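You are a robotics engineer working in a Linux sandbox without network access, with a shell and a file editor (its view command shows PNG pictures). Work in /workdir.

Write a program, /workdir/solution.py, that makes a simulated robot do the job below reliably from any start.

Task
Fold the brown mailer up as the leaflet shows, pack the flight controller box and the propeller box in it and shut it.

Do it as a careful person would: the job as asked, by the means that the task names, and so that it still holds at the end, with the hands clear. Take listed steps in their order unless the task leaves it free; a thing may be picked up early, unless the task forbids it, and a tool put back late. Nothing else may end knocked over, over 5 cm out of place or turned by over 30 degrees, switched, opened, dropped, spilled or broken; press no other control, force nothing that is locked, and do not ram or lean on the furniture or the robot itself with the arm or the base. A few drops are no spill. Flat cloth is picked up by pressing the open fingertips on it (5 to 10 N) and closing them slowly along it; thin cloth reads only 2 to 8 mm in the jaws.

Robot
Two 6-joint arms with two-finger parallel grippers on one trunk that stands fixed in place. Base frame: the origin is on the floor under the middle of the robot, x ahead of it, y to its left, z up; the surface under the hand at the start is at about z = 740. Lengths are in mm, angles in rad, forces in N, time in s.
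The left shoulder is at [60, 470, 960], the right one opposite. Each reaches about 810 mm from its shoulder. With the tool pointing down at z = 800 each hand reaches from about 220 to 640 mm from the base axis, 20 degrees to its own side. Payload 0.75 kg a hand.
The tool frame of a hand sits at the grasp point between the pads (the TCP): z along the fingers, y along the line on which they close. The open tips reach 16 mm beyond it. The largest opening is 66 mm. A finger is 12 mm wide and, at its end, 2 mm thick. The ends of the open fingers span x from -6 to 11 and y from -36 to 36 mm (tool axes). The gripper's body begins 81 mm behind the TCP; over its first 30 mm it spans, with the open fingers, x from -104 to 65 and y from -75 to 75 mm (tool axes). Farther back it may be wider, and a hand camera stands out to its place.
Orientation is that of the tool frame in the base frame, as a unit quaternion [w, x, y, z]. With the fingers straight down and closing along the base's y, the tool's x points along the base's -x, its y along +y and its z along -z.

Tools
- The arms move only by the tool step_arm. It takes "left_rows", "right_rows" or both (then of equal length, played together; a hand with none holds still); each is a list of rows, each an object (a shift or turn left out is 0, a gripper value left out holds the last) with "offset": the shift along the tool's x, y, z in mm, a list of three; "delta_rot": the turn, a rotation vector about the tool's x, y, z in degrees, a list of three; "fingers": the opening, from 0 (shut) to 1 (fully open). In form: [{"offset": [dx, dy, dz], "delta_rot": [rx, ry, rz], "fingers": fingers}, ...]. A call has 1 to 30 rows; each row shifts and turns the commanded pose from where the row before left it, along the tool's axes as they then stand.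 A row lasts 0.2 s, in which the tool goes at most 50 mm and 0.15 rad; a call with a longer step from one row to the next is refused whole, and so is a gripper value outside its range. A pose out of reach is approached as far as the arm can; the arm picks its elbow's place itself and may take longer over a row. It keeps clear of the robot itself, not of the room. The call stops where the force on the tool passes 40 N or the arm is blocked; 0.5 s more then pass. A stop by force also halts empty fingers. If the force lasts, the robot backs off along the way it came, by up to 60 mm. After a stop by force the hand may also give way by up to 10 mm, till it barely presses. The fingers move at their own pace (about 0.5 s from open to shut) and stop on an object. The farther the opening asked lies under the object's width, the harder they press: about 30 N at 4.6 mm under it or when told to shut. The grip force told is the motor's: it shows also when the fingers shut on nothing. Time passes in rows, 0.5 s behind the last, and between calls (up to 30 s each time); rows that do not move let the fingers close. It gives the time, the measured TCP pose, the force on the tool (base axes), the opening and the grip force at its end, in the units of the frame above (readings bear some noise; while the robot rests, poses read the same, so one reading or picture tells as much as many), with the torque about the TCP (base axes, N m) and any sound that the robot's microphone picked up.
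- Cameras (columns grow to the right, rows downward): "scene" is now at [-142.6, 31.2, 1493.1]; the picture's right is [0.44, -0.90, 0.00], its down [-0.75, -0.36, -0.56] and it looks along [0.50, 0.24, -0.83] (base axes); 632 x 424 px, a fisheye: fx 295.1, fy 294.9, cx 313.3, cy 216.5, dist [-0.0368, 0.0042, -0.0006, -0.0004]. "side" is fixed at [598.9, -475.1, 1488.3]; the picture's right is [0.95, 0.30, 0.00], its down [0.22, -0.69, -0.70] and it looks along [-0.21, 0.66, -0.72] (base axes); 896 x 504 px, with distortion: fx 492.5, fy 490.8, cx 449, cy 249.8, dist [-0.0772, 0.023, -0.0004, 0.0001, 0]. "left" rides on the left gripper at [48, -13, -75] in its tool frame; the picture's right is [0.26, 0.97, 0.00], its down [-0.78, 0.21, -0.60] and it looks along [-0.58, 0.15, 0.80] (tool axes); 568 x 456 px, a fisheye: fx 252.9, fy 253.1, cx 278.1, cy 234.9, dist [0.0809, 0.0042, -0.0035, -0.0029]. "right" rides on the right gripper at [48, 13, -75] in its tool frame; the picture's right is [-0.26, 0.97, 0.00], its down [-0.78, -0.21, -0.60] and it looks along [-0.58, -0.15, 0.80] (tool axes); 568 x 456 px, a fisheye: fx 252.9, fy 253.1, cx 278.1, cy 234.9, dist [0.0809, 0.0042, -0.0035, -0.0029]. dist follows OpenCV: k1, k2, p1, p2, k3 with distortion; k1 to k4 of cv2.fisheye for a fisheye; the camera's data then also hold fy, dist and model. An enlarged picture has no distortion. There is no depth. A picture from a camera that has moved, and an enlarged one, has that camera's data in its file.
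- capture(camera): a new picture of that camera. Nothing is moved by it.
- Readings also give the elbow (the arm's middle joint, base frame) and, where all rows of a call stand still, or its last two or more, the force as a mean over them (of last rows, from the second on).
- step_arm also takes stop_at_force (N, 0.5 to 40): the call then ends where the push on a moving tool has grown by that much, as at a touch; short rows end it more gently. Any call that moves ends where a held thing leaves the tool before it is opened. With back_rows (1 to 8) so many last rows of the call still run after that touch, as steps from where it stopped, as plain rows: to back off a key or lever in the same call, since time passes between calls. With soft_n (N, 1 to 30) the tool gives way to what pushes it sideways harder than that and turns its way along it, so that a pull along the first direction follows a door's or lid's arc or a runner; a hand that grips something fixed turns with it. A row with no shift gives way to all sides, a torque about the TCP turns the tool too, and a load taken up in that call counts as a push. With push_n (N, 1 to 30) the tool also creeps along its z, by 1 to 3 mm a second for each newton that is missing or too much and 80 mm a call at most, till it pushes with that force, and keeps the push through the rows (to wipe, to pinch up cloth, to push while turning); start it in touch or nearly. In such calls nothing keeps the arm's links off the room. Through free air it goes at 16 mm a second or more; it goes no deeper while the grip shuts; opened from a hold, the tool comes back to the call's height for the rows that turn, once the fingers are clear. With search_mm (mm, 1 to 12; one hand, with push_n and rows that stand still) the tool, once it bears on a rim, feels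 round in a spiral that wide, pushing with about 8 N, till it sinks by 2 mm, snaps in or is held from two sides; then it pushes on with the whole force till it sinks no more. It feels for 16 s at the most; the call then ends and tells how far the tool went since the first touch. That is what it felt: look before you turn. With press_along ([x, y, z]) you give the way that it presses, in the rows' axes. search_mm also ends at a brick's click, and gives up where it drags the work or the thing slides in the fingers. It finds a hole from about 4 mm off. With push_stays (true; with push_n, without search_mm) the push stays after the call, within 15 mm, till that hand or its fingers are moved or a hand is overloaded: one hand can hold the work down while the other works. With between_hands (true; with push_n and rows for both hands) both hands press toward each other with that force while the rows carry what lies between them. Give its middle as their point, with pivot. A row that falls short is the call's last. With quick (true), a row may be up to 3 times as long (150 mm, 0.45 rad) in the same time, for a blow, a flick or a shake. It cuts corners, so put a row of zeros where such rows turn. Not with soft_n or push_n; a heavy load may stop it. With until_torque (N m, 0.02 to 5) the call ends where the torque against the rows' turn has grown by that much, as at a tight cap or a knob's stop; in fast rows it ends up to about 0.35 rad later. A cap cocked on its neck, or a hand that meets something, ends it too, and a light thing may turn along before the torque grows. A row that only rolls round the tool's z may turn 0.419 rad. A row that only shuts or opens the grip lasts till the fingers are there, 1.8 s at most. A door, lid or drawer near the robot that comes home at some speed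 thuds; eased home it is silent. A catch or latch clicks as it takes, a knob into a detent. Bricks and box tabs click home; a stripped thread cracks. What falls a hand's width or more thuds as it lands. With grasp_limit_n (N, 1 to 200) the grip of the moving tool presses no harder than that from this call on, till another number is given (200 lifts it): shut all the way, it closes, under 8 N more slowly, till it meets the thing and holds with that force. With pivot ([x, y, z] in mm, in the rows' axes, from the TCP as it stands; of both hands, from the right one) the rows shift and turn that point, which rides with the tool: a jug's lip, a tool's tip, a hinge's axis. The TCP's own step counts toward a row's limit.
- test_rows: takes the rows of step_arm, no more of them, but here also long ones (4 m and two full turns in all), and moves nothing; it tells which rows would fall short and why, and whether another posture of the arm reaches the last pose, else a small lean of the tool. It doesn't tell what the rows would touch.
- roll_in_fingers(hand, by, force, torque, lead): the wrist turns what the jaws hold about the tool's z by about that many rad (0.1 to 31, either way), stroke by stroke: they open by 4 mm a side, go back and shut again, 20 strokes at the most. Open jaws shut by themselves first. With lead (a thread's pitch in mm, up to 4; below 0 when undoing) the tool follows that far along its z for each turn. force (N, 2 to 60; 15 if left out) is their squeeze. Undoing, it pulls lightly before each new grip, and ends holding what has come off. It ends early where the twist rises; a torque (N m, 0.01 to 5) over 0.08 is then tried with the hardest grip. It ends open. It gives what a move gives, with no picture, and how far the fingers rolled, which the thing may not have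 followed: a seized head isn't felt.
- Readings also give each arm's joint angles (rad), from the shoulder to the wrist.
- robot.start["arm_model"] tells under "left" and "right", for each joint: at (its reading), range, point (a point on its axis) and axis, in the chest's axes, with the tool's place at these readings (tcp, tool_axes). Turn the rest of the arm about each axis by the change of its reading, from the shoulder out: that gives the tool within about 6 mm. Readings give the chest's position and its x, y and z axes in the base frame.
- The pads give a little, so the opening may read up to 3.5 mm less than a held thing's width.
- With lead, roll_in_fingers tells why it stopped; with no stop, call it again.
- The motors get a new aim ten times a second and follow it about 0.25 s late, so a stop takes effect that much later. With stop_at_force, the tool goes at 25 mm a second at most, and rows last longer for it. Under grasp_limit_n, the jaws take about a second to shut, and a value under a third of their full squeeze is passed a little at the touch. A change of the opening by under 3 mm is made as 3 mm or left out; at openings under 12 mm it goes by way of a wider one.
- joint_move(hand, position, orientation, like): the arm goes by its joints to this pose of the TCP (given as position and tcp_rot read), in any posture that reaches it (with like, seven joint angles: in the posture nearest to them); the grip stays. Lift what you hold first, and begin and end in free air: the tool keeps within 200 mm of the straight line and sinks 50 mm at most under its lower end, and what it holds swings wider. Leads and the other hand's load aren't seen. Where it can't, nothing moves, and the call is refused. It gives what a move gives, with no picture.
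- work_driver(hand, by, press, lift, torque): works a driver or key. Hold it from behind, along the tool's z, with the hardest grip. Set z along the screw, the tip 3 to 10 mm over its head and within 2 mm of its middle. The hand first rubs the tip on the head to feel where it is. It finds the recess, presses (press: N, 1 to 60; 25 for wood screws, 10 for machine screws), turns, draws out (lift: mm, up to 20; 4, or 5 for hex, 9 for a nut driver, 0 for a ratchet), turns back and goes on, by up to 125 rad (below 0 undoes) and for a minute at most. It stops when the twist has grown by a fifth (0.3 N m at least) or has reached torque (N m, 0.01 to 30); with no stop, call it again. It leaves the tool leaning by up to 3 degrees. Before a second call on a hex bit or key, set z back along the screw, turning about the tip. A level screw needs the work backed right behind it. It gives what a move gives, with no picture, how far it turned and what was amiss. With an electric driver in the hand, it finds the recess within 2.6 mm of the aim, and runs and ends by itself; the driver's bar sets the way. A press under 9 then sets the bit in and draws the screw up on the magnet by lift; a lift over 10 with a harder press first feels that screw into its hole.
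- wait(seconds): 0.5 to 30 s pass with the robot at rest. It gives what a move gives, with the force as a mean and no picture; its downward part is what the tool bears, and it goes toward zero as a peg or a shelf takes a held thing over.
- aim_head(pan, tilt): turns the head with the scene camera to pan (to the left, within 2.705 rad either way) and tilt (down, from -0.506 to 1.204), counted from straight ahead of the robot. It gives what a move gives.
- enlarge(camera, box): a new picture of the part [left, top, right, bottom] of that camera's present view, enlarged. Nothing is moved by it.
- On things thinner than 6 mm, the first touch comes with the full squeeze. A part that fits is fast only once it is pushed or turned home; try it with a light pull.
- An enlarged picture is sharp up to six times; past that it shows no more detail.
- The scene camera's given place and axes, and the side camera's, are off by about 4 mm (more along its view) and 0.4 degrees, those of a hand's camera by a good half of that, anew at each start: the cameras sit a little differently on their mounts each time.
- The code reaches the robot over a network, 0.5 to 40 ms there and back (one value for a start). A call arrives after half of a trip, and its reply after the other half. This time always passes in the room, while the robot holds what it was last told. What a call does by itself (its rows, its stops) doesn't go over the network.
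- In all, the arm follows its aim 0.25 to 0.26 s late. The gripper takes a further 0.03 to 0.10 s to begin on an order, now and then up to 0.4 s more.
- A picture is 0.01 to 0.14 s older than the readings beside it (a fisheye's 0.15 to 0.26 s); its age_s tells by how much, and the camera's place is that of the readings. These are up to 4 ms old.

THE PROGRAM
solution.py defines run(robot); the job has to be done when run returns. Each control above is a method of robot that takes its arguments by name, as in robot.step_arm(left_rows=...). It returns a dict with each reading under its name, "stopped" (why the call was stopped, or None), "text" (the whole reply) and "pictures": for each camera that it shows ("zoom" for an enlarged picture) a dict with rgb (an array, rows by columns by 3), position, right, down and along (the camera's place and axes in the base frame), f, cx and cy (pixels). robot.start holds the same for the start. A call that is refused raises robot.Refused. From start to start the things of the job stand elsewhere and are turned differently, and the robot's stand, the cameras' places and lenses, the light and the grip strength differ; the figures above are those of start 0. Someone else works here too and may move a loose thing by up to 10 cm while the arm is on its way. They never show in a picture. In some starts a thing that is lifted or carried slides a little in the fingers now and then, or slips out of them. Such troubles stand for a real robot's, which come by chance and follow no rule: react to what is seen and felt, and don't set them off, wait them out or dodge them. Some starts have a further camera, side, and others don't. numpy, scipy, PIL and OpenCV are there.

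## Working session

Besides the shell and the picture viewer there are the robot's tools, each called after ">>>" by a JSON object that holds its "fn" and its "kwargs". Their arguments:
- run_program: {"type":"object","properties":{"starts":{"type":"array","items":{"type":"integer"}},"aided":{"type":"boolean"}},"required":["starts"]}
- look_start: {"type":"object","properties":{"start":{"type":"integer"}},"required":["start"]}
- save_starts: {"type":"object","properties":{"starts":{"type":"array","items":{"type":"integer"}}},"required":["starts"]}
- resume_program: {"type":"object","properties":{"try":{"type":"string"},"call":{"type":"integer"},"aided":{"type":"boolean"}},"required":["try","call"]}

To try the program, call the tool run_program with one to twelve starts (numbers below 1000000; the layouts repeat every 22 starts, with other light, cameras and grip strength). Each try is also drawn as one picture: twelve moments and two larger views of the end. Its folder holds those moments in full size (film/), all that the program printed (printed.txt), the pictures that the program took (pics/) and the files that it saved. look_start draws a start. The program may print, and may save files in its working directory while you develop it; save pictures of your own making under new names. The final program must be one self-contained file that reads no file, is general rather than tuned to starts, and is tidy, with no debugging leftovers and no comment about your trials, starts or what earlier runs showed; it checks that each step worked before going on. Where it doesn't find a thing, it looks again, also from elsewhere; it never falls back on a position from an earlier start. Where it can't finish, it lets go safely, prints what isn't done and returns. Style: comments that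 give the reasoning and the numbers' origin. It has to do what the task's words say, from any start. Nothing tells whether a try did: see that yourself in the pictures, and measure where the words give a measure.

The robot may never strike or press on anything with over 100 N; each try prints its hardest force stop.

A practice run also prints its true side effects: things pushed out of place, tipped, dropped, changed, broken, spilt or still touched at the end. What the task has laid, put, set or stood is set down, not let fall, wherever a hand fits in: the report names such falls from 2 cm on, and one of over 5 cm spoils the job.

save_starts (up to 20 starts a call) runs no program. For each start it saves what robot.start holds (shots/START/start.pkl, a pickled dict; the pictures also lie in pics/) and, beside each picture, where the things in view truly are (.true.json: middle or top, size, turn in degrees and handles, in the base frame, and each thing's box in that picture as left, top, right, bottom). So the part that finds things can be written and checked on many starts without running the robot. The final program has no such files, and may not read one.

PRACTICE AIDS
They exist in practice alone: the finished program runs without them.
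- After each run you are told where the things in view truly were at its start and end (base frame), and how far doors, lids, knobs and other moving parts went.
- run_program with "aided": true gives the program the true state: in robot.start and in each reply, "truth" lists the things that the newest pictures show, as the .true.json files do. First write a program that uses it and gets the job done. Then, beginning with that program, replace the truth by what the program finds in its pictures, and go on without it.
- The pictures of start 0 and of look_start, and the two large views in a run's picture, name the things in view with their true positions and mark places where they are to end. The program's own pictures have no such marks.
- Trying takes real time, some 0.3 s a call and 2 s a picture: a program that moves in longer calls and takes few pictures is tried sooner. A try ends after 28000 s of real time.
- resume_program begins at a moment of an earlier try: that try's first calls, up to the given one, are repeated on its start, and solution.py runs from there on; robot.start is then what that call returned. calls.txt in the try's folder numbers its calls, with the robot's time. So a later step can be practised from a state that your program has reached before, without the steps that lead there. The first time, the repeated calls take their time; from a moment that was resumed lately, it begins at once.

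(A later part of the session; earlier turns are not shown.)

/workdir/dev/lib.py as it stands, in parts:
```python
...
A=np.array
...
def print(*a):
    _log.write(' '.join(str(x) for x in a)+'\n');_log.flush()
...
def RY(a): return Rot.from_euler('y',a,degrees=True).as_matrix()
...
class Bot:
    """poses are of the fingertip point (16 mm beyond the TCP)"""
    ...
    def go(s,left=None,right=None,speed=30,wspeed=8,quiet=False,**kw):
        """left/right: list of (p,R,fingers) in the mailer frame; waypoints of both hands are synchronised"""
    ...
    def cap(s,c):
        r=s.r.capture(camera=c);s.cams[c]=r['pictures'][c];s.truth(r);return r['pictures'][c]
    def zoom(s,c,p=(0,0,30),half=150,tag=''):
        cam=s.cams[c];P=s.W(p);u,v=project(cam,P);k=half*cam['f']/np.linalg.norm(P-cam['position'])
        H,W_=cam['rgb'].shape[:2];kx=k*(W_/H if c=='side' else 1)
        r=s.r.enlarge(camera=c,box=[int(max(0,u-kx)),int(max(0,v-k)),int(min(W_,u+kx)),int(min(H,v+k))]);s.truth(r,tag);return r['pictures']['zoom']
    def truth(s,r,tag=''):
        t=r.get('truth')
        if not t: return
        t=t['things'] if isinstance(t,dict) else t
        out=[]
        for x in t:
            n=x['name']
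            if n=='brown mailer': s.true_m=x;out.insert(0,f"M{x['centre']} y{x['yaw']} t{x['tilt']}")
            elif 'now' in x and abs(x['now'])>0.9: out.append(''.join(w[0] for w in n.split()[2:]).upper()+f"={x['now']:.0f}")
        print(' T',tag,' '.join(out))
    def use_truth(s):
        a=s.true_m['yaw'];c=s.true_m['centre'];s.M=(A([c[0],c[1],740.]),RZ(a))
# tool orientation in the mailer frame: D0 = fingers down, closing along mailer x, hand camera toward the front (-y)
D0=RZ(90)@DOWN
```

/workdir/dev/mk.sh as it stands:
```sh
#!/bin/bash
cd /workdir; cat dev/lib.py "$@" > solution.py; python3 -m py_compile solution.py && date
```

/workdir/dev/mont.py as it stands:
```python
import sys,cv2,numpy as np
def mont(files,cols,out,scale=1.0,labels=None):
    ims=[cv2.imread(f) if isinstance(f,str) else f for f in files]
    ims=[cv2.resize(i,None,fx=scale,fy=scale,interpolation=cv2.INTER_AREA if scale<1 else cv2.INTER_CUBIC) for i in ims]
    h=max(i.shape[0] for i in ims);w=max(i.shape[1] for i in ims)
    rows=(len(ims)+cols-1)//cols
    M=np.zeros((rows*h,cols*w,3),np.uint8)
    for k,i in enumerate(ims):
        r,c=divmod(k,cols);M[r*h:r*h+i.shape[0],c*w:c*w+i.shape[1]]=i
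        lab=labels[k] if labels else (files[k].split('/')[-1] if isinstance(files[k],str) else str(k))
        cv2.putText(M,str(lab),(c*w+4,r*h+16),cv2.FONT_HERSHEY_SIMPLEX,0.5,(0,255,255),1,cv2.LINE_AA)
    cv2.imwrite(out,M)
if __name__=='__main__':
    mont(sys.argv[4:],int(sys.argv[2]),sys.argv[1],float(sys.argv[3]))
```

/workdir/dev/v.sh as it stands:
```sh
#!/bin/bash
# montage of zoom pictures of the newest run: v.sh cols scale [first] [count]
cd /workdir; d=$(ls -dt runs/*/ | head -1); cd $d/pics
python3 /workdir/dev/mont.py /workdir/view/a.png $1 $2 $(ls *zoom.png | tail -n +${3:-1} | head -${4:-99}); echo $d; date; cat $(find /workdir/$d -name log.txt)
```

View /workdir/view/a.png

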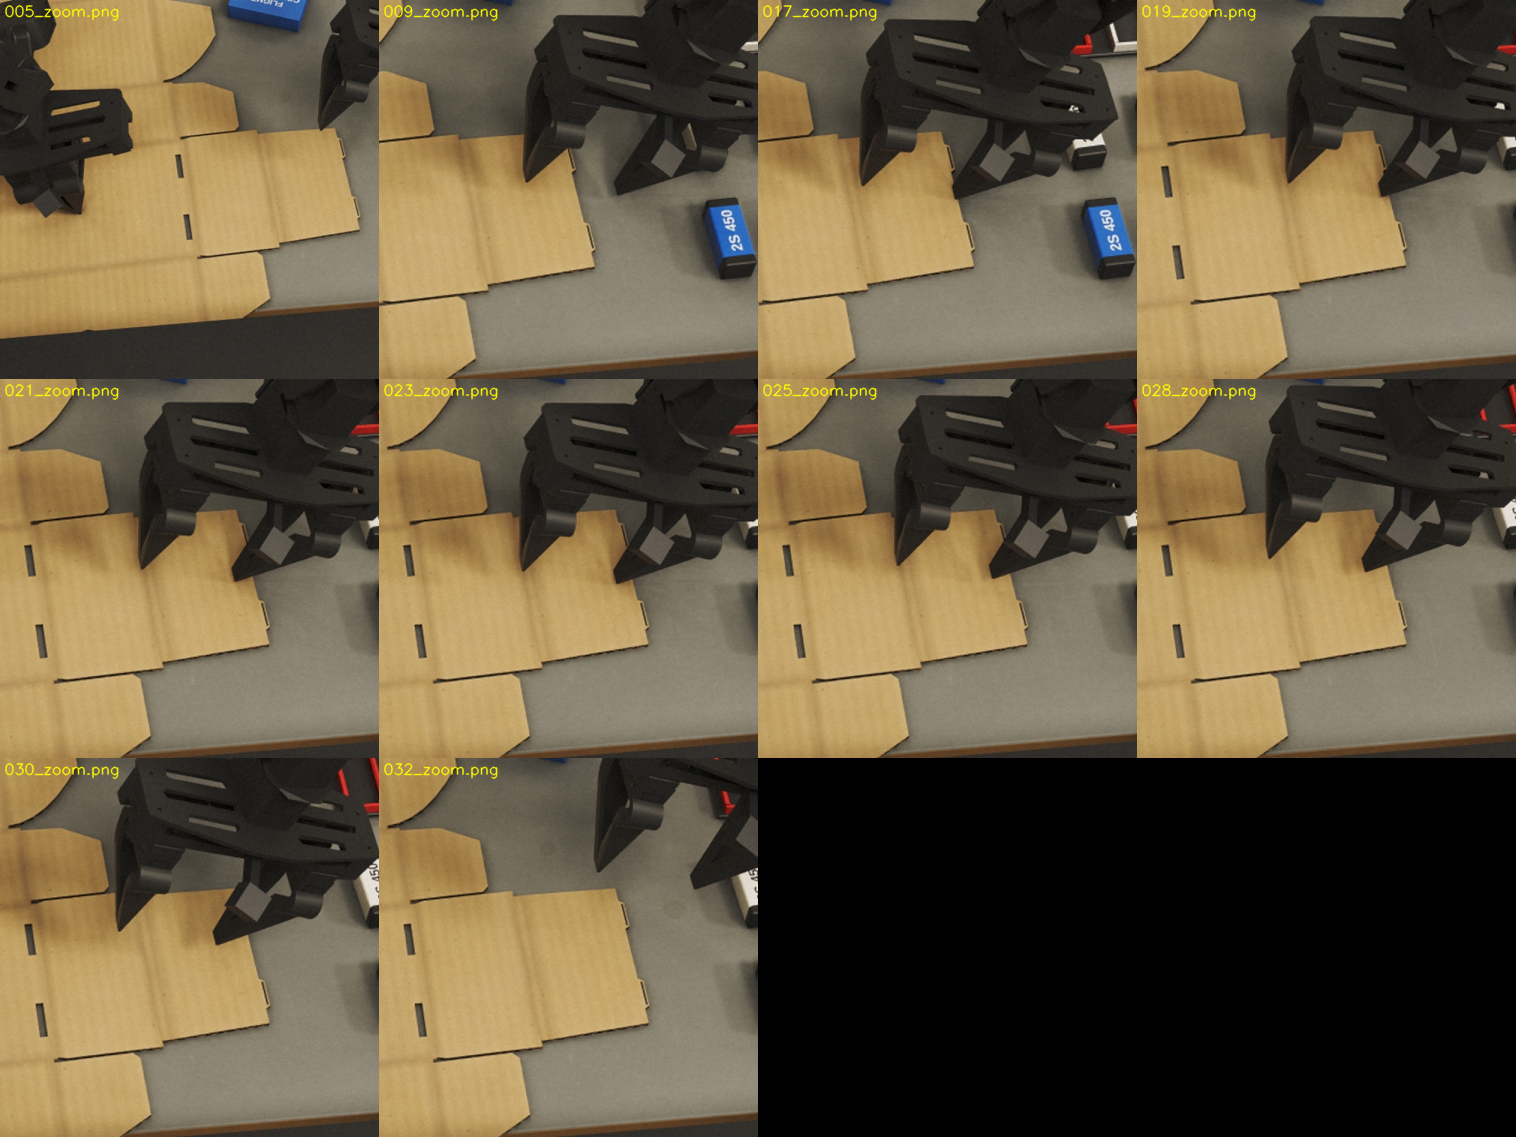

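```bash
cd /workdir; cat > dev/e1.py <<'E'
def run(robot):
    b=Bot(robot);b.truth(robot.start);b.use_truth()
    robot.aim_head(pan=-0.1,tilt=0.95);b.cap('scene')
    RL=RY(-15)@D0   # leaning: points toward +x
    RR=RY(25)@D0
    b.go(left=[((-100,0,150),RL,0),((0,0,60),RL,0),((0,0,12),RL)],right=[((240,0,150),RR,1),((225,0,60),RR,1)])
    b.go(left=[((0,0,-8),RL)],speed=8)
    for a in (10,25,42):
        RR=RY(a)@D0
        off=33*A([np.cos(np.radians(a)),0,-np.sin(np.radians(a))])
        print('lean',a,'off',off)
        f=lambda x,z,y=0:(A([x,y,z])-off,RR)
        b.go(right=[f(245,40),f(240,10),f(238,-1)],speed=15)
        for x in (230,224,218,212): b.go(right=[f(x,-3)],speed=5)
        b.zoom('scene',(225,0,10),40)
        for x,z in ((213,4),(213,10),(211,18),(205,30)):
            b.go(right=[f(x,z)],speed=3)
            if z!=4: b.zoom('scene',(190,0,20),60)
        b.go(right=[f(260,80)],speed=10)
        b.zoom('scene',(190,0,20),70)
E
dev/mk.sh dev/e1.py
```

```text
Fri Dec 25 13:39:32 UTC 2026
```

>>> {"fn": "run_program", "kwargs": {"starts": [0], "aided": true}}

```text
start 0: the program ran to its end; ended at 44 s after 49 calls; force stops 0; side effects: mailer is still touched; picture: runs/008_start0/film.png
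truly, at the start (base frame, mm): brown mailer middle [330.0, 68.0, 741.0], turned -88.0 degrees; flight controller box middle [538.0, -115.0, 749.0], turned 69.0 degrees; brown mailer inside top [334.0, 69.0, 743.0], turned -88.0 degrees; propeller box middle [361.0, 431.0, 749.0], turned -167.0 degrees; brown mailer right front ear middle [248.0, -50.0, 741.0], turned to -0.0 degrees (shut 90.0, open 0.0); brown mailer left inner wall middle [321.0, 262.0, 741.0], turned to 0.0 degrees (shut 90.0, open 0.0); brown mailer right outer wall middle [335.0, -56.0, 741.0], turned to -0.0 degrees (shut 90.0, open 0.0); brown mailer left wall top middle [323.0, 228.0, 741.0], turned to 0.0 degrees (shut 90.0, open 0.0); brown mailer right wall top middle [336.0, -91.0, 741.0], turned to 0.0 degrees (shut 90.0, open 0.0); brown mailer left outer wall middle [324.0, 193.0, 741.0], turned to -0.0 degrees (shut 90.0, open 0.0); brown mailer left back ear middle [411.0, 187.0, 741.0], turned to 0.0 degrees (shut 90.0, open 0.0); brown mailer right inner wall middle [338.0, -126.0, 741.0], turned to 0.0 degrees (shut 90.0, open 0.0); brown mailer front wall middle [242.0, 65.0, 741.0], turned to -0.0 degrees (shut 90.0, open 0.0); brown mailer right back ear middle [421.0, -43.0, 741.0], turned to 0.0 degrees (shut 90.0, open 0.0); brown mailer left front ear middle [238.0, 179.0, 741.0], turned to -0.0 degrees (shut 90.0, open 0.0); brown mailer left lid wing middle [500.0, 181.0, 741.0], turned to 0.0 degrees (shut 90.0, open 0.0)
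truly, at the end (base frame, mm): brown mailer middle [331.0, 65.0, 741.0], turned -87.0 degrees; flight controller box middle [538.0, -115.0, 749.0], turned 69.0 degrees; brown mailer inside top [335.0, 66.0, 743.0], turned -87.0 degrees; propeller box middle [361.0, 431.0, 749.0], turned -167.0 degrees; brown mailer back wall middle [420.0, 70.0, 741.0], turned to 0.0 degrees (shut 90.0, open 0.0); brown mailer front wall middle [244.0, 61.0, 742.0], turned to 0.0 degrees (shut 90.0, open 0.0); brown mailer right inner wall middle [341.0, -128.0, 743.0], turned to 0.8 degrees (shut 90.0, open 0.0); brown mailer left outer wall middle [325.0, 190.0, 742.0], turned to 0.0 degrees (shut 90.0, open 0.0); brown mailer right outer wall middle [337.0, -59.0, 742.0], turned to 0.3 degrees (shut 90.0, open 0.0); small white pack middle [378.0, -243.0, 749.0], turned -86.0 degrees; small blue pack middle [298.0, -243.0, 749.0], turned -88.0 degrees; brown mailer right wall top middle [339.0, -94.0, 742.0], turned to 0.7 degrees (shut 90.0, open 0.0); brown mailer left back ear middle [413.0, 184.0, 742.0], turned to 0.0 degrees (shut 90.0, open 0.0); brown mailer left front ear middle [239.0, 176.0, 742.0], turned to 0.0 degrees (shut 90.0, open 0.0); brown mailer right back ear middle [424.0, -45.0, 742.0], turned to 0.0 degrees (shut 90.0, open 0.0); brown mailer right front ear middle [250.0, -54.0, 742.0], turned to 0.0 degrees (shut 90.0, open 0.0)
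truly, parts that move: brown mailer right front ear turns from 90 (shut) to 0 (open) degrees: -0 at the start, -0 to -0 on the way, 0 at the end; brown mailer left inner wall turns from 90 (shut) to 0 (open) degrees: 0 at the start, 0 to 0 on the way, 0 at the end; brown mailer right outer wall turns from 90 (shut) to 0 (open) degrees: -0 at the start, -0 to 2.5 on the way, 0.3 at the end; brown mailer left wall top turns from 90 (shut) to 0 (open) degrees: 0 at the start, 0 to 0 on the way, 0 at the end; brown mailer right wall top turns from 90 (shut) to 0 (open) degrees: 0 at the start, -0.5 to 8.2 on the way, 0.7 at the end; brown mailer left outer wall turns from 90 (shut) to 0 (open) degrees: -0 at the start, -0 to -0 on the way, 0 at the end; brown mailer left back ear turns from 90 (shut) to 0 (open) degrees: 0 at the start, 0 to 0 on the way, 0 at the end; brown mailer right inner wall turns from 90 (shut) to 0 (open) degrees: 0 at the start, -0.4 to 8.2 on the way, 0.8 at the end
```

```bash
cd /workdir; dev/v.sh 5 0.5
```

```text
runs/008_start0/
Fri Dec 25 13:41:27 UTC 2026
 T  M[330.0, 68.0, 741.0] y-88.0 t0
 T  M[330.0, 68.0, 741.0] y-88.0 t0
  t5 l at [-1.9  2.6 15.7] err [-1.9  2.6  3.7] rot [ 0.4 -0.2  0.6] F [-1.1  0.1  1.8] gap 0.0
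  t5 r at [222.3   2.9  66.3] err [-2.7  2.9  6.3] rot [ 0.8 -0.1 -0.3] F [-0.5  0.7  2. ] gap 65.9
  t6 l at [-0.1  3.7  2.6] err [-0.1  3.7 10.6] rot [-0.2 -0.6  0.4] F [-7.8 -4.3 14.2] gap 0.0
lean 10 off [32.5  0.  -5.7]
  t8 r at [205.8  -1.2   7.4] err [ 0.3 -1.2  2.6] rot [ 0.4  0.3 -0.4] F [ 2.  -2.5  1.3] gap 65.9
  t9 r at [200.3   0.7   6.2] err [2.8 0.7 3.4] rot [ 0.3  0.2 -0.3] F [ 6.2 -2.7  5.1] gap 65.9
  t10 r at [195.8   2.5   6.2] err [4.3 2.5 3.4] rot [ 0.3  0.2 -0.4] F [ 6.3 -3.1  5. ] gap 65.9
  t11 r at [192.4   2.8   6. ] err [6.9 2.8 3.3] rot [ 0.1  0.3 -0.4] F [ 7.7 -2.9  4.9] gap 65.9
  t12 r at [192.3   3.3   5.7] err [12.8  3.3  3. ] rot [-0.5  0.8 -0.9] F [13.1 -7.   9.9] gap 65.9
 T  M[331.0, 66.0, 741.0] y-87.0 t0
  t13 r at [192.4   3.2   5.7] err [11.9  3.2 -4. ] rot [-0.6  0.8 -0.8] F [ 6.9 -1.8 -0.5] gap 65.9
  t14 r at [192.5   3.3   7. ] err [12.   3.3 -8.7] rot [-1.1  1.  -0.6] F [ 3.9  2.7 -3. ] gap 65.9
 T  M[331.0, 66.0, 741.0] y-87.0 t0
  t15 r at [192.2   3.4  13.5] err [ 13.7   3.4 -10.2] rot [-1.2  1.  -0.8] F [ 4.7  1.  -2.4] gap 65.9
 T  M[331.0, 66.0, 741.0] y-87.0 t0 RIW=1 RWT=1 ROW=2
  t16 r at [190.9   3.8  23.2] err [ 18.4   3.8 -12.6] rot [-1.8  1.5 -0.9] F [ 8.   0.6 -1.9] gap 65.9
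 T  M[331.0, 66.0, 741.0] y-87.0 t0 RIW=6 RWT=6 ROW=2
  t18 r at [223.9  -1.1  82.3] err [-3.6 -1.1 -3.5] rot [0.2 0.5 0. ] F [-3.5  2.2 -1. ] gap 65.9
 T  M[331.0, 66.0, 741.0] y-87.0 t0
lean 25 off [ 29.9   0.  -13.9]
  t20 r at [207.6   0.3  17.1] err [-0.5  0.3  4.1] rot [ 0.5  0.4 -0.4] F [ 2.  -2.3  2.4] gap 65.9
  t21 r at [198.4  -0.9  15.3] err [-1.7 -0.9  4.3] rot [0.6 0.3 0.1] F [ 2.8 -1.7  2. ] gap 65.9
  t22 r at [193.   -0.8  14.9] err [-1.1 -0.8  3.9] rot [0.6 0.3 0.1] F [ 2.9 -3.2  1.7] gap 65.9
  t23 r at [192.9  -0.2  14.7] err [ 4.8 -0.2  3.8] rot [ 0.3  0.5 -0.5] F [10.5 -6.3  9.3] gap 65.9
  t24 r at [192.4   0.3  14.4] err [10.3  0.3  3.5] rot [-0.1  0.9 -0.9] F [ 18.1 -10.9  16.6] gap 65.9
 T  M[331.0, 66.0, 741.0] y-87.0 t0
  t25 r at [192.5   0.3  14.2] err [ 9.4  0.3 -3.8] rot [-0.4  1.  -0.8] F [10.4 -4.1  4.4] gap 65.9
  t26 r at [192.7   0.3  14.6] err [ 9.6  0.3 -9.3] rot [-0.8  1.1 -0.7] F [ 5.4  0.  -1.6] gap 65.9
 T  M[331.0, 66.0, 741.0] y-87.0 t0
  t27 r at [192.8   0.6  20.4] err [ 11.7   0.6 -11.6] rot [-1.   1.3 -0.9] F [ 6.3  0.3 -2.5] gap 65.9
 T  M[331.0, 66.0, 741.0] y-87.0 t0 RIW=1 RWT=1 ROW=2
  t29 r at [190.8   1.   31.2] err [ 15.7   1.  -12.8] rot [-1.4  1.6 -0.9] F [ 8.3 -1.7 -2.3] gap 65.9
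 T  M[331.0, 66.0, 741.0] y-87.0 t0 RIW=8 RWT=8
  t31 r at [226.6  -2.5  92.2] err [-3.5 -2.5 -1.8] rot [ 0.4  0.6 -0.1] F [-2.2  3.2 -2.2] gap 65.9
 T  M[331.0, 66.0, 741.0] y-87.0 t0
lean 42 off [ 24.5   0.  -22.1]
  t33 r at [212.3  -1.5  25.6] err [-1.2 -1.5  4.5] rot [ 0.6  0.5 -0.3] F [ 2.6 -1.9  2.6] gap 65.9
  t34 r at [208.4   1.6  24.3] err [2.9 1.6 5.2] rot [ 0.6  0.2 -0.6] F [ 9.5 -5.   9.5] gap 65.9
  t35 r at [205.6   4.1  24.6] err [6.1 4.1 5.5] rot [ 0.5  0.1 -1.1] F [11.9 -6.6 13.9] gap 65.9
  t36 r at [201.1   6.6  24.6] err [7.6 6.6 5.5] rot [ 0.5  0.1 -1.3] F [12.8 -4.2 14.1] gap 65.9
  t37 r at [196.1   8.2  24.5] err [8.6 8.2 5.4] rot [ 0.5 -0.  -1.6] F [12.3 -4.6 11.8] gap 65.9
 T  M[331.0, 66.0, 741.0] y-87.0 t0
  t38 r at [195.5   6.7  24.1] err [ 7.   6.7 -2. ] rot [-0.1  0.3 -1.3] F [4.4 1.2 1. ] gap 65.9
  t39 r at [195.5   4.9  26. ] err [ 7.   4.9 -6.1] rot [-0.5  0.7 -1.1] F [ 4.1  2.6 -4.1] gap 65.9
 T  M[331.0, 65.0, 741.0] y-87.0 t0 ROW=1
  t40 r at [195.1   5.1  32.9] err [ 8.6  5.1 -7.2] rot [-0.5  0.6 -1.1] F [ 4.8  2.2 -4.1] gap 65.9
 T  M[331.0, 65.0, 741.0] y-87.0 t0 RIW=3 RWT=3 ROW=1
  t42 r at [183.1  -3.2  46.4] err [ 2.6 -3.2 -5.7] rot [-0.3  1.  -0. ] F [-0.2 -0.2 -4.8] gap 65.9
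 T  M[331.0, 65.0, 741.0] y-87.0 t0
  t44 r at [230.8  -1.9 100.9] err [-4.7 -1.9 -1.2] rot [0.3 0.3 0.3] F [-0.8  2.5 -2.6] gap 65.9
 T  M[331.0, 65.0, 741.0] y-87.0 t0
```

View /workdir/view/a.png

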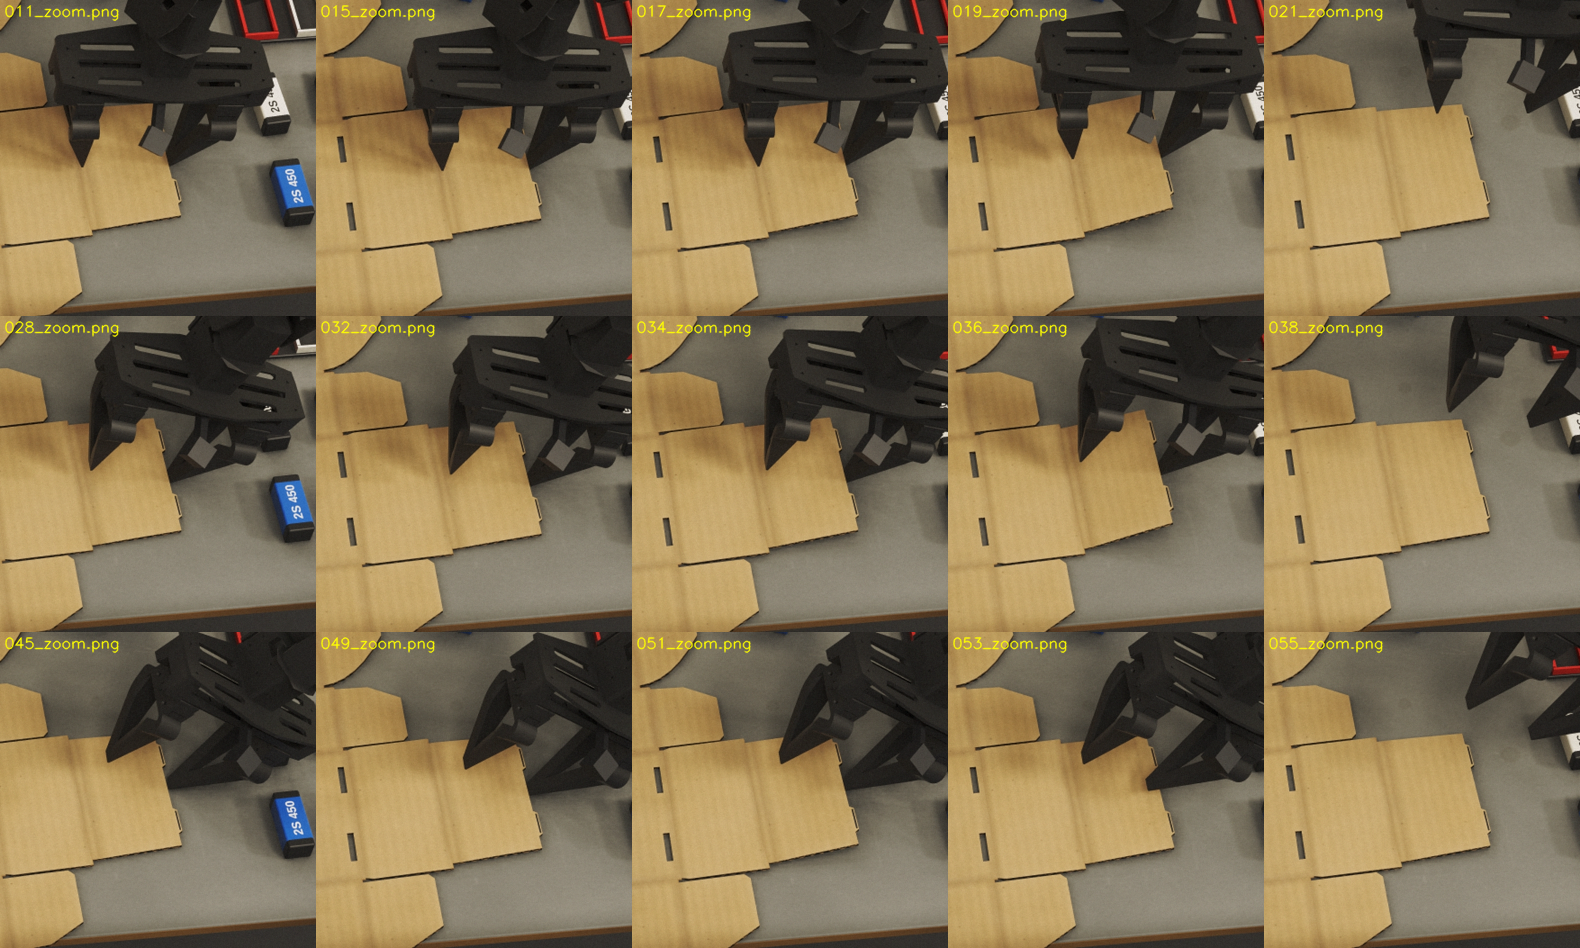

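```bash
cd /workdir
cat > dev/e1.py <<'E'
def run(robot):
    b=Bot(robot);b.truth(robot.start);b.use_truth()
    robot.aim_head(pan=-0.1,tilt=0.95);b.cap('scene')
    RL=RY(-25)@D0   # leaning: points toward +x
    RR=RY(25)@D0
    b.go(left=[((-100,0,150),RL,0),((-30,0,60),RL,0),((-30,0,12),RL)],right=[((240,0,150),RR,1),((225,0,60),RR,1)])
    b.go(left=[((-30,0,-8),RL)],speed=8)
    a=20
    RR=RY(a)@D0
    off=33*A([np.cos(np.radians(a)),0,-np.sin(np.radians(a))])
    f=lambda x,z,y=0:(A([x,y,z])-off,RR)
    b.go(right=[f(245,40),f(240,10),f(238,-1)],speed=15)
    b.go(right=[f(214,-3)],speed=5)
    arc=lambda t,r=54,c=160:f(c+r*np.cos(np.radians(t)),r*np.sin(np.radians(t))+7)
    b.go(right=[arc(t) for t in (0,10,20,30)],speed=4)
    b.zoom('scene',(170,0,20),70,'30')
    b.go(right=[arc(t) for t in (40,50,60)],speed=4)
    b.zoom('scene',(170,0,20),70,'60')
    b.go(right=[arc(50,80),arc(30,90)],speed=8)
    b.zoom('scene',(170,0,20),70,'rel')
    robot.wait(seconds=10)
    b.zoom('scene',(170,0,20),70,'rel+10')
    # closed fingers, push from beneath
    RR=RY(45)@D0
    g=lambda x,z:((x,0,z),RR,0)
    b.go(right=[g(250,50),g(240,3),g(200,3)],speed=10)
    b.zoom('scene',(170,0,20),70,'under')
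    for x,z in ((170,20),(140,35),(110,45),(85,50)):
        b.go(right=[g(x,z)],speed=10)
        b.zoom('scene',(130,0,30),80,'push')
    b.go(right=[g(230,40)],speed=10)
    b.zoom('scene',(130,0,30),80,'rel')
    robot.wait(seconds=10)
    b.zoom('scene',(130,0,30),80,'rel+10')
    robot.wait(seconds=30)
    b.zoom('scene',(130,0,30),80,'rel+40')
E
dev/mk.sh dev/e1.py
```

```text
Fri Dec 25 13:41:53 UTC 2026
```

>>> {"fn": "run_program", "kwargs": {"starts": [0], "aided": true}}

```text
start 0: the program ran to its end; ended at 81 s after 30 calls; force stops 0; side effects: mailer is still touched; picture: runs/009_start0/film.png
truly, at the start (base frame, mm): brown mailer middle [330.0, 68.0, 741.0], turned -88.0 degrees; flight controller box middle [538.0, -115.0, 749.0], turned 69.0 degrees; brown mailer inside top [334.0, 69.0, 743.0], turned -88.0 degrees; propeller box middle [361.0, 431.0, 749.0], turned -167.0 degrees; brown mailer right front ear middle [248.0, -50.0, 741.0], turned to -0.0 degrees (shut 90.0, open 0.0); brown mailer left inner wall middle [321.0, 262.0, 741.0], turned to 0.0 degrees (shut 90.0, open 0.0); brown mailer right outer wall middle [335.0, -56.0, 741.0], turned to -0.0 degrees (shut 90.0, open 0.0); brown mailer left wall top middle [323.0, 228.0, 741.0], turned to 0.0 degrees (shut 90.0, open 0.0); brown mailer right wall top middle [336.0, -91.0, 741.0], turned to 0.0 degrees (shut 90.0, open 0.0); brown mailer left outer wall middle [324.0, 193.0, 741.0], turned to -0.0 degrees (shut 90.0, open 0.0); brown mailer left back ear middle [411.0, 187.0, 741.0], turned to 0.0 degrees (shut 90.0, open 0.0); brown mailer right inner wall middle [338.0, -126.0, 741.0], turned to 0.0 degrees (shut 90.0, open 0.0); brown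 mailer front wall middle [242.0, 65.0, 741.0], turned to -0.0 degrees (shut 90.0, open 0.0); brown mailer right back ear middle [421.0, -43.0, 741.0], turned to 0.0 degrees (shut 90.0, open 0.0); brown mailer left front ear middle [238.0, 179.0, 741.0], turned to -0.0 degrees (shut 90.0, open 0.0); brown mailer left lid wing middle [500.0, 181.0, 741.0], turned to 0.0 degrees (shut 90.0, open 0.0)
truly, at the end (base frame, mm): brown mailer middle [340.0, 79.0, 741.0], turned -83.0 degrees; flight controller box middle [538.0, -115.0, 749.0], turned 69.0 degrees; brown mailer inside top [344.0, 80.0, 743.0], turned -83.0 degrees; propeller box middle [361.0, 431.0, 749.0], turned -167.0 degrees; small white pack middle [378.0, -243.0, 749.0], turned -86.0 degrees; small blue pack middle [298.0, -243.0, 749.0], turned -88.0 degrees; brown mailer back wall middle [428.0, 91.0, 741.0], turned to 0.0 degrees (shut 90.0, open 0.0); brown mailer front wall middle [253.0, 68.0, 742.0], turned to 0.3 degrees (shut 90.0, open 0.0); brown mailer right inner wall middle [362.0, -85.0, 810.0], turned to 20.8 degrees (shut 90.0, open 0.0); brown mailer left outer wall middle [324.0, 203.0, 742.0], turned to 0.2 degrees (shut 90.0, open 0.0); brown mailer right wall top middle [359.0, -66.0, 781.0], turned to 1.1 degrees (shut 90.0, open 0.0); small blue pack middle [384.0, -273.0, 749.0], turned -94.0 degrees; brown mailer left back ear middle [411.0, 204.0, 742.0], turned to 0.1 degrees (shut 90.0, open 0.0); brown mailer left front ear middle [239.0, 182.0, 742.0], turned to 0.1 degrees (shut 90.0, open 0.0); small red pack middle [298.0, -295.0, 749.0], turned -87.0 degrees; brown mailer left wall top middle [320.0, 238.0, 742.0], turned to -0.0 degrees (shut 90.0, open 0.0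)
truly, parts that move: brown mailer right front ear turns from 90 (shut) to 0 (open) degrees: -0 at the start, -0 to 0.1 on the way, 0.1 at the end; brown mailer left inner wall turns from 90 (shut) to 0 (open) degrees: 0 at the start, 0 to 0 on the way, -0 at the end; brown mailer right outer wall turns from 90 (shut) to 0 (open) degrees: -0 at the start, -0.1 to 80.5 on the way, 80.5 at the end; brown mailer left wall top turns from 90 (shut) to 0 (open) degrees: 0 at the start, 0 to 0 on the way, -0 at the end; brown mailer right wall top turns from 90 (shut) to 0 (open) degrees: 0 at the start, -0.5 to 10.5 on the way, 1.1 at the end; brown mailer left outer wall turns from 90 (shut) to 0 (open) degrees: -0 at the start, -0 to 0.5 on the way, 0.2 at the end; brown mailer left back ear turns from 90 (shut) to 0 (open) degrees: 0 at the start, 0 to 0.1 on the way, 0.1 at the end; brown mailer right inner wall turns from 90 (shut) to 0 (open) degrees: 0 at the start, 0 to 48.3 on the way, 20.8 at the end
```

```bash
cd /workdir; dev/v.sh 4 0.5
```

```text
runs/009_start0/
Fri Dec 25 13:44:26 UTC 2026
 T  M[330.0, 68.0, 741.0] y-88.0 t0
 T  M[330.0, 68.0, 741.0] y-88.0 t0
  t5 l at [-32.4   1.9  14.1] err [-2.4  1.9  2.1] rot [0.3 0.2 0.3] F [-1.9 -0.7  2.4] gap 0.0
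  t5 r at [222.7   2.7  66.5] err [-2.3  2.7  6.5] rot [ 0.8  0.  -0.5] F [-0.4  0.5  2. ] gap 65.9
  t6 l at [-29.1   3.8   3.2] err [ 0.9  3.8 11.2] rot [-0.6 -0.3  0.2] F [-9.5 -5.1 17.6] gap 0.0
  t8 r at [207.3  -0.8  13.2] err [ 0.3 -0.8  2.9] rot [ 0.5  0.2 -0.5] F [ 1.6 -2.2  1.8] gap 65.9
  t9 r at [193.5   1.3  11.4] err [10.6  1.3  3.2] rot [-0.2  0.8 -0.7] F [ 15.5 -10.4  14.2] gap 65.9
  t12 r at [191.    2.5  32.9] err [ 15.2   2.5 -12.3] rot [-1.4  1.4 -0.9] F [ 7.9 -1.3 -1.9] gap 65.9
 T 30 M[331.0, 65.0, 741.0] y-87.0 t0 RIW=10 RWT=10
  t15 r at [170.2   3.4  61.4] err [14.2  3.4 -3.7] rot [-0.8  1.  -1.1] F [10.6 -3.8  8.1] gap 65.9
 T 60 M[332.0, 65.0, 741.0] y-87.0 t0 RIW=48 RWT=6
  t17 r at [203.8  -2.6  59.7] err [-3.2 -2.6 -3.6] rot [0.  0.6 0.1] F [-2.9  3.1 -2.4] gap 65.9
 T rel M[332.0, 65.0, 741.0] y-87.0 t0 RIW=20
 T rel+10 M[332.0, 64.0, 741.0] y-87.0 t0 RIW=20
  t31 r at [212.6   8.8   6.6] err [12.6  8.8  3.6] rot [ 0.2 -0.1 -1.7] F [15.9 -8.1 15. ] gap 0.0
 T under M[334.0, 66.0, 741.0] y-86.0 t0 RIW=19
  t32 r at [198.9  22.3  12.7] err [28.9 22.3 -7.3] rot [-1.   0.8 -4.5] F [24.4 -1.9  6.9] gap 0.0
 T push M[338.0, 77.0, 741.0] y-83.0 t0 RIW=26
  t33 r at [146.3   0.2  27.1] err [ 6.3  0.2 -7.9] rot [-0.6  1.  -0.7] F [ 4.8 -0.9 -1.8] gap 0.0
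 T push M[337.0, 79.0, 741.0] y-84.0 t0 RIW=41 RWT=10 ROW=19
  t35 r at [114.7   4.5  43.3] err [ 4.7  4.5 -1.7] rot [ 0.   0.4 -1. ] F [ 3.8 -0.1  0.1] gap 0.0
 T push M[340.0, 81.0, 741.0] y-83.0 t0 RWT=2 RIW=21 ROW=53
  t36 r at [87.8  2.4 52.6] err [2.8 2.4 2.6] rot [ 0.2  0.1 -0.4] F [ 4.9 -3.5  1.9] gap 0.0
 T push M[340.0, 81.0, 741.0] y-83.0 t0 RWT=1 ROW=80 RIW=21
  t39 r at [225.3  -0.6  37.1] err [-4.7 -0.6 -2.9] rot [ 0.4  0.9 -0.2] F [-1.6  3.2 -3.8] gap 0.0
 T rel M[340.0, 81.0, 741.0] y-83.0 t0 RIW=21 RWT=1
 T rel+10 M[340.0, 80.0, 741.0] y-83.0 t0 RIW=21 RWT=1
 T rel+40 M[340.0, 79.0, 741.0] y-83.0 t0 RIW=21 RWT=1
```

View /workdir/view/a.png

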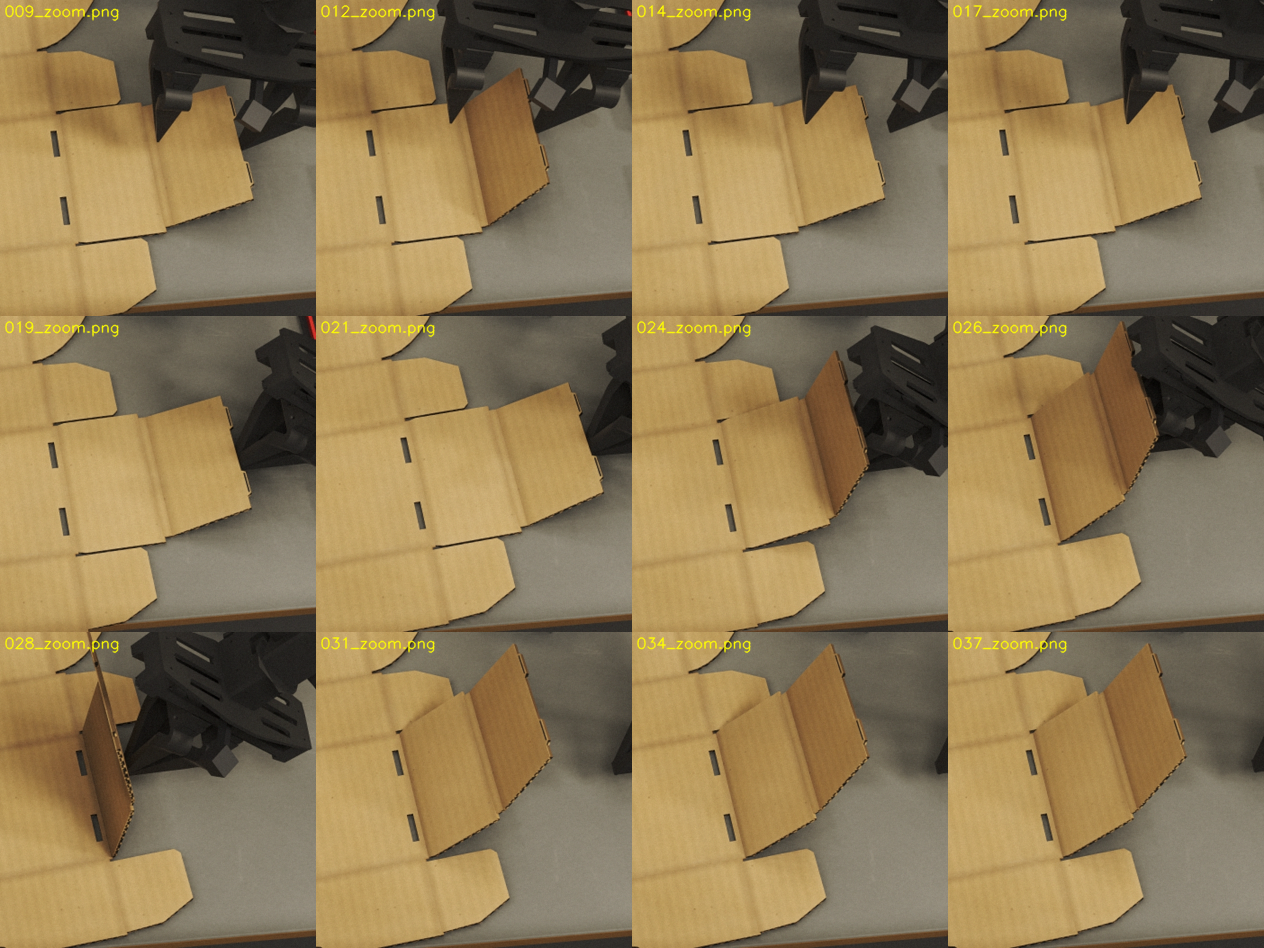

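```bash
cd /workdir
python3 - <<'E'
s=open('/workdir/dev/lib.py').read()
s=s.replace("""+f"={x['now']:.0f}")\n""","""+f"={x['now']:.0f}")
        d={x['name'][13:]:x for x in t}
        for side in ('left','right'):
            if side+' outer wall' not in d and side+' wall top' in d:
                v=A(d[side+' wall top']['pivot'])-A(s.true_m['centre']);a=np.radians(s.true_m['yaw']);x=abs(v[0]*np.cos(a)+v[1]*np.sin(a))-93.3
                if v[2]>2: out.append(f"{side[0].upper()}OW~{np.degrees(np.arctan2(v[2],x)):.0f}")
""")
open('/workdir/dev/lib.py','w').write(s)
E
cat > dev/e1.py <<'E'
def run(robot):
    b=Bot(robot);b.truth(robot.start);b.use_truth()
    robot.aim_head(pan=-0.1,tilt=0.95);b.cap('scene')
    RL=RY(-25)@D0   # leaning: points toward +x
    RR=RY(25)@D0
    b.go(left=[((-100,0,150),RL,0),((-70,0,60),RL,0),((-70,0,12),RL)],right=[((240,0,150),RR,1),((225,0,60),RR,1)])
    b.go(left=[((-70,0,-8),RL)],speed=8)
    a=20
    RR=RY(a)@D0
    off=33*A([np.cos(np.radians(a)),0,-np.sin(np.radians(a))])
    f=lambda x,z,y=0:(A([x,y,z])-off,RR)
    b.go(right=[f(245,40),f(240,10),f(238,-1)],speed=15)
    b.go(right=[f(214,-3)],speed=5)
    arc=lambda t,r=54,c=160:f(c+r*np.cos(np.radians(t)),r*np.sin(np.radians(t))+7)
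    b.go(right=[arc(t) for t in (0,10,20,30,40,50,60)],speed=4)
    b.zoom('scene',(170,0,20),70,'60')
    b.go(right=[arc(50,80),arc(30,90)],speed=8)
    b.zoom('scene',(170,0,20),70,'rel')
    RR=RY(30)@D0
    g=lambda x,z:((x,0,z),RR,0)
    b.go(right=[g(250,50),g(240,7),g(205,7),g(170,20),g(140,35),g(110,45)],speed=10)
    arc=lambda t,r=50:g(93+r*np.cos(np.radians(t)),r*np.sin(np.radians(t))+3)
    for top,hold in ((95,0),(95,0),(95,20),(120,0),(145,0),(165,0),(185,0)):
        b.go(right=[arc(t) for t in np.linspace(60,top,6)],speed=15)
        if hold: robot.wait(seconds=hold)
        b.zoom('scene',(80,0,30),100,f'push {top}')
        b.go(right=[arc(t) for t in np.linspace(top,60,6)]+[g(190,40)],speed=15,quiet=True)
        b.zoom('scene',(100,0,30),100,'rel')
    robot.wait(seconds=30)
    b.zoom('scene',(100,0,30),100,'rel+30')
E
dev/mk.sh dev/e1.py
```

```text
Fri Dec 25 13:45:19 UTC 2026
```

>>> {"fn": "run_program", "kwargs": {"starts": [0], "aided": true}}

```text
start 0: the program ran to its end; ended at 113 s after 42 calls; force stops 0; side effects: mailer is still touched; mailer right inner is still touched; picture: runs/010_start0/film.png
truly, at the start (base frame, mm): brown mailer middle [330.0, 68.0, 741.0], turned -88.0 degrees; flight controller box middle [538.0, -115.0, 749.0], turned 69.0 degrees; brown mailer inside top [334.0, 69.0, 743.0], turned -88.0 degrees; propeller box middle [361.0, 431.0, 749.0], turned -167.0 degrees; brown mailer right front ear middle [248.0, -50.0, 741.0], turned to -0.0 degrees (shut 90.0, open 0.0); brown mailer left inner wall middle [321.0, 262.0, 741.0], turned to 0.0 degrees (shut 90.0, open 0.0); brown mailer right outer wall middle [335.0, -56.0, 741.0], turned to -0.0 degrees (shut 90.0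, open 0.0); brown mailer left wall top middle [323.0, 228.0, 741.0], turned to 0.0 degrees (shut 90.0, open 0.0); brown mailer right wall top middle [336.0, -91.0, 741.0], turned to 0.0 degrees (shut 90.0, open 0.0); brown mailer left outer wall middle [324.0, 193.0, 741.0], turned to -0.0 degrees (shut 90.0, open 0.0); brown mailer left back ear middle [411.0, 187.0, 741.0], turned to 0.0 degrees (shut 90.0, open 0.0); brown mailer right inner wall middle [338.0, -126.0, 741.0], turned to 0.0 degrees (shut 90.0, open 0.0); brown mailer front wall middle [242.0, 65.0, 741.0], turned to -0.0 degrees (shut 90.0, open 0.0); brown mailer right back ear middle [421.0, -43.0, 741.0], turned to 0.0 degrees (shut 90.0, open 0.0); brown mailer left front ear middle [238.0, 179.0, 741.0], turned to -0.0 degrees (shut 90.0, open 0.0); brown mailer left lid wing middle [500.0, 181.0, 741.0], turned to 0.0 degrees (shut 90.0, open 0.0)
truly, at the end (base frame, mm): brown mailer middle [343.0, 79.0, 741.0], turned -82.0 degrees; flight controller box middle [538.0, -115.0, 749.0], turned 69.0 degrees; brown mailer inside top [347.0, 80.0, 743.0], turned -82.0 degrees; propeller box middle [361.0, 431.0, 749.0], turned -167.0 degrees; brown mailer right inner wall middle [368.0, -105.0, 762.0], turned to 43.6 degrees (shut 90.0, open 0.0); brown mailer left outer wall middle [326.0, 203.0, 742.0], turned to 0.2 degrees (shut 90.0, open 0.0); brown mailer right wall top middle [365.0, -79.0, 742.0], turned to -1.3 degrees (shut 90.0, open 0.0); brown mailer left wall top middle [321.0, 238.0, 742.0], turned to -0.1 degrees (shut 90.0, open 0.0); brown mailer left back ear middle [413.0, 205.0, 742.0], turned to 0.3 degrees (shut 90.0, open 0.0); brown mailer right outer wall middle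 [360.0, -45.0, 742.0], turned to 0.1 degrees (shut 90.0, open 0.0); brown mailer left front ear middle [241.0, 181.0, 742.0], turned to 0.3 degrees (shut 90.0, open 0.0); brown mailer back wall middle [430.0, 91.0, 741.0], turned to 0.0 degrees (shut 90.0, open 0.0); brown mailer front wall middle [256.0, 67.0, 742.0], turned to 0.2 degrees (shut 90.0, open 0.0); brown mailer right front ear middle [273.0, -47.0, 742.0], turned to 0.2 degrees (shut 90.0, open 0.0); small white pack middle [378.0, -243.0, 749.0], turned -86.0 degrees; small blue pack middle [298.0, -243.0, 749.0], turned -88.0 degrees
truly, parts that move: brown mailer right front ear turns from 90 (shut) to 0 (open) degrees: -0 at the start, -0 to 0.2 on the way, 0.2 at the end; brown mailer left inner wall turns from 90 (shut) to 0 (open) degrees: 0 at the start, 0 to 0 on the way, -0 at the end; brown mailer right outer wall turns from 90 (shut) to 0 (open) degrees: -0 at the start, -0.1 to 9.2 on the way, 0.1 at the end; brown mailer left wall top turns from 90 (shut) to 0 (open) degrees: 0 at the start, -0.1 to 0 on the way, -0.1 at the end; brown mailer right wall top turns from 90 (shut) to 0 (open) degrees: 0 at the start, -1.6 to 10.4 on the way, -1.3 at the end; brown mailer left outer wall turns from 90 (shut) to 0 (open) degrees: -0 at the start, -0 to 0.2 on the way, 0.2 at the end; brown mailer left back ear turns from 90 (shut) to 0 (open) degrees: 0 at the start, 0 to 0.3 on the way, 0.3 at the end; brown mailer right inner wall turns from 90 (shut) to 0 (open) degrees: 0 at the start, 0 to 116.9 on the way, 43.6 at the end
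```

```bash
cd /workdir; dev/v.sh 5 0.45 3
```

```text
runs/010_start0/
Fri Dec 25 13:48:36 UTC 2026
 T  M[330.0, 68.0, 741.0] y-88.0 t0
 T  M[330.0, 68.0, 741.0] y-88.0 t0
  t5 l at [-70.9   2.9  16.3] err [-0.9  2.9  4.3] rot [ 0.  -0.1  0.4] F [-0.6  0.4  2.1] gap 0.0
  t5 r at [222.7   2.7  66.5] err [-2.3  2.7  6.5] rot [ 0.8  0.  -0.5] F [-0.5  0.6  2. ] gap 65.9
  t6 l at [-68.7   3.6   3.5] err [ 1.3  3.6 11.5] rot [-0.9 -0.5  0.2] F [-9.1 -4.9 18.5] gap 0.0
  t8 r at [206.7  -0.8  12.6] err [-0.3 -0.8  2.3] rot [ 0.6  0.2 -0.3] F [ 1.6 -2.3  1.6] gap 65.9
  t9 r at [192.8   1.1  11.5] err [9.8 1.1 3.2] rot [ 0.   0.7 -0.6] F [15.2 -8.3 13. ] gap 65.9
  t14 r at [170.    4.   60.8] err [14.   4.  -4.3] rot [-0.8  1.2 -1. ] F [10.8 -4.   7.6] gap 65.9
 T 60 M[332.0, 66.0, 741.0] y-87.0 t0 RIW=47 RWT=7
  t16 r at [203.7  -2.6  59. ] err [-3.3 -2.6 -4.3] rot [0.  0.8 0.2] F [-3.2  2.8 -3.1] gap 65.9
 T rel M[332.0, 65.0, 741.0] y-87.0 t0 RIW=19
  t22 r at [113.1   3.   47.4] err [3.1 3.  2.4] rot [ 0.3 -0.  -0.5] F [ 6.  -3.7  0.9] gap 0.0
  t23 r at [90.  -0.2 55.7] err [ 1.3 -0.2  2.9] rot [0.3 0.1 0. ] F [ 3.8 -3.1  0.8] gap 0.0
 T push 95 M[342.0, 82.0, 741.0] y-82.0 t0 RIW=61
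 T rel M[342.0, 82.0, 741.0] y-82.0 t0 RIW=41 RWT=-2
  t29 r at [90.2 -0.  55. ] err [ 1.6 -0.   2.2] rot [ 0.3 -0.  -0.1] F [ 3.1 -2.7  1.6] gap 0.0
 T push 95 M[342.0, 82.0, 741.0] y-82.0 t0 RWT=-1 RIW=46
 T rel M[342.0, 82.0, 741.0] y-82.0 t0 RIW=42 RWT=-1
  t34 r at [90.4  0.3 55.1] err [1.8 0.3 2.3] rot [ 0.3 -0.  -0.1] F [ 3.2 -2.9  1.1] gap 0.0
 T push 95 M[343.0, 81.0, 741.0] y-82.0 t0 RWT=-1 RIW=46
 T rel M[343.0, 81.0, 741.0] y-82.0 t0 RIW=42 RWT=-1
  t60 r at [69.6  0.9 49.1] err [1.6 0.9 2.8] rot [ 0.3 -0.  -0.1] F [ 3.6 -3.1  0.7] gap 0.0
 T push 120 M[343.0, 81.0, 741.0] y-82.0 t0 RWT=-1 RIW=46
 T rel M[343.0, 80.0, 741.0] y-82.0 t0 RIW=41 RWT=-2
  t65 r at [53.  -0.3 33.7] err [ 0.9 -0.3  2. ] rot [ 0.2  0.2 -0.1] F [ 3.4 -2.7  1.4] gap 0.0
 T push 145 M[343.0, 80.0, 741.0] y-82.0 t0 RWT=-1 RIW=46
 T rel M[343.0, 80.0, 741.0] y-82.0 t0 RIW=43 RWT=-1
  t72 r at [47.6 -0.4 19.4] err [ 2.9 -0.4  3.4] rot [ 0.1  0.2 -0.2] F [ 3.7 -2.5  2.5] gap 0.0
 T push 165 M[343.0, 80.0, 741.0] y-82.0 t0 RWT=-1 RIW=46
 T rel M[343.0, 80.0, 741.0] y-82.0 t0 RIW=43 RWT=-1
  t79 r at [44.   1.7  3. ] err [0.8 1.7 4.3] rot [ 0.2  0.3 -0.5] F [ 5.3 -2.1  4.7] gap 0.0
 T push 185 M[343.0, 80.0, 741.0] y-82.0 t0 RWT=-1 RIW=46
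 T rel M[343.0, 80.0, 741.0] y-82.0 t0 RIW=42 RWT=-1
 T rel+30 M[343.0, 79.0, 741.0] y-82.0 t0 RIW=44 RWT=-1
```

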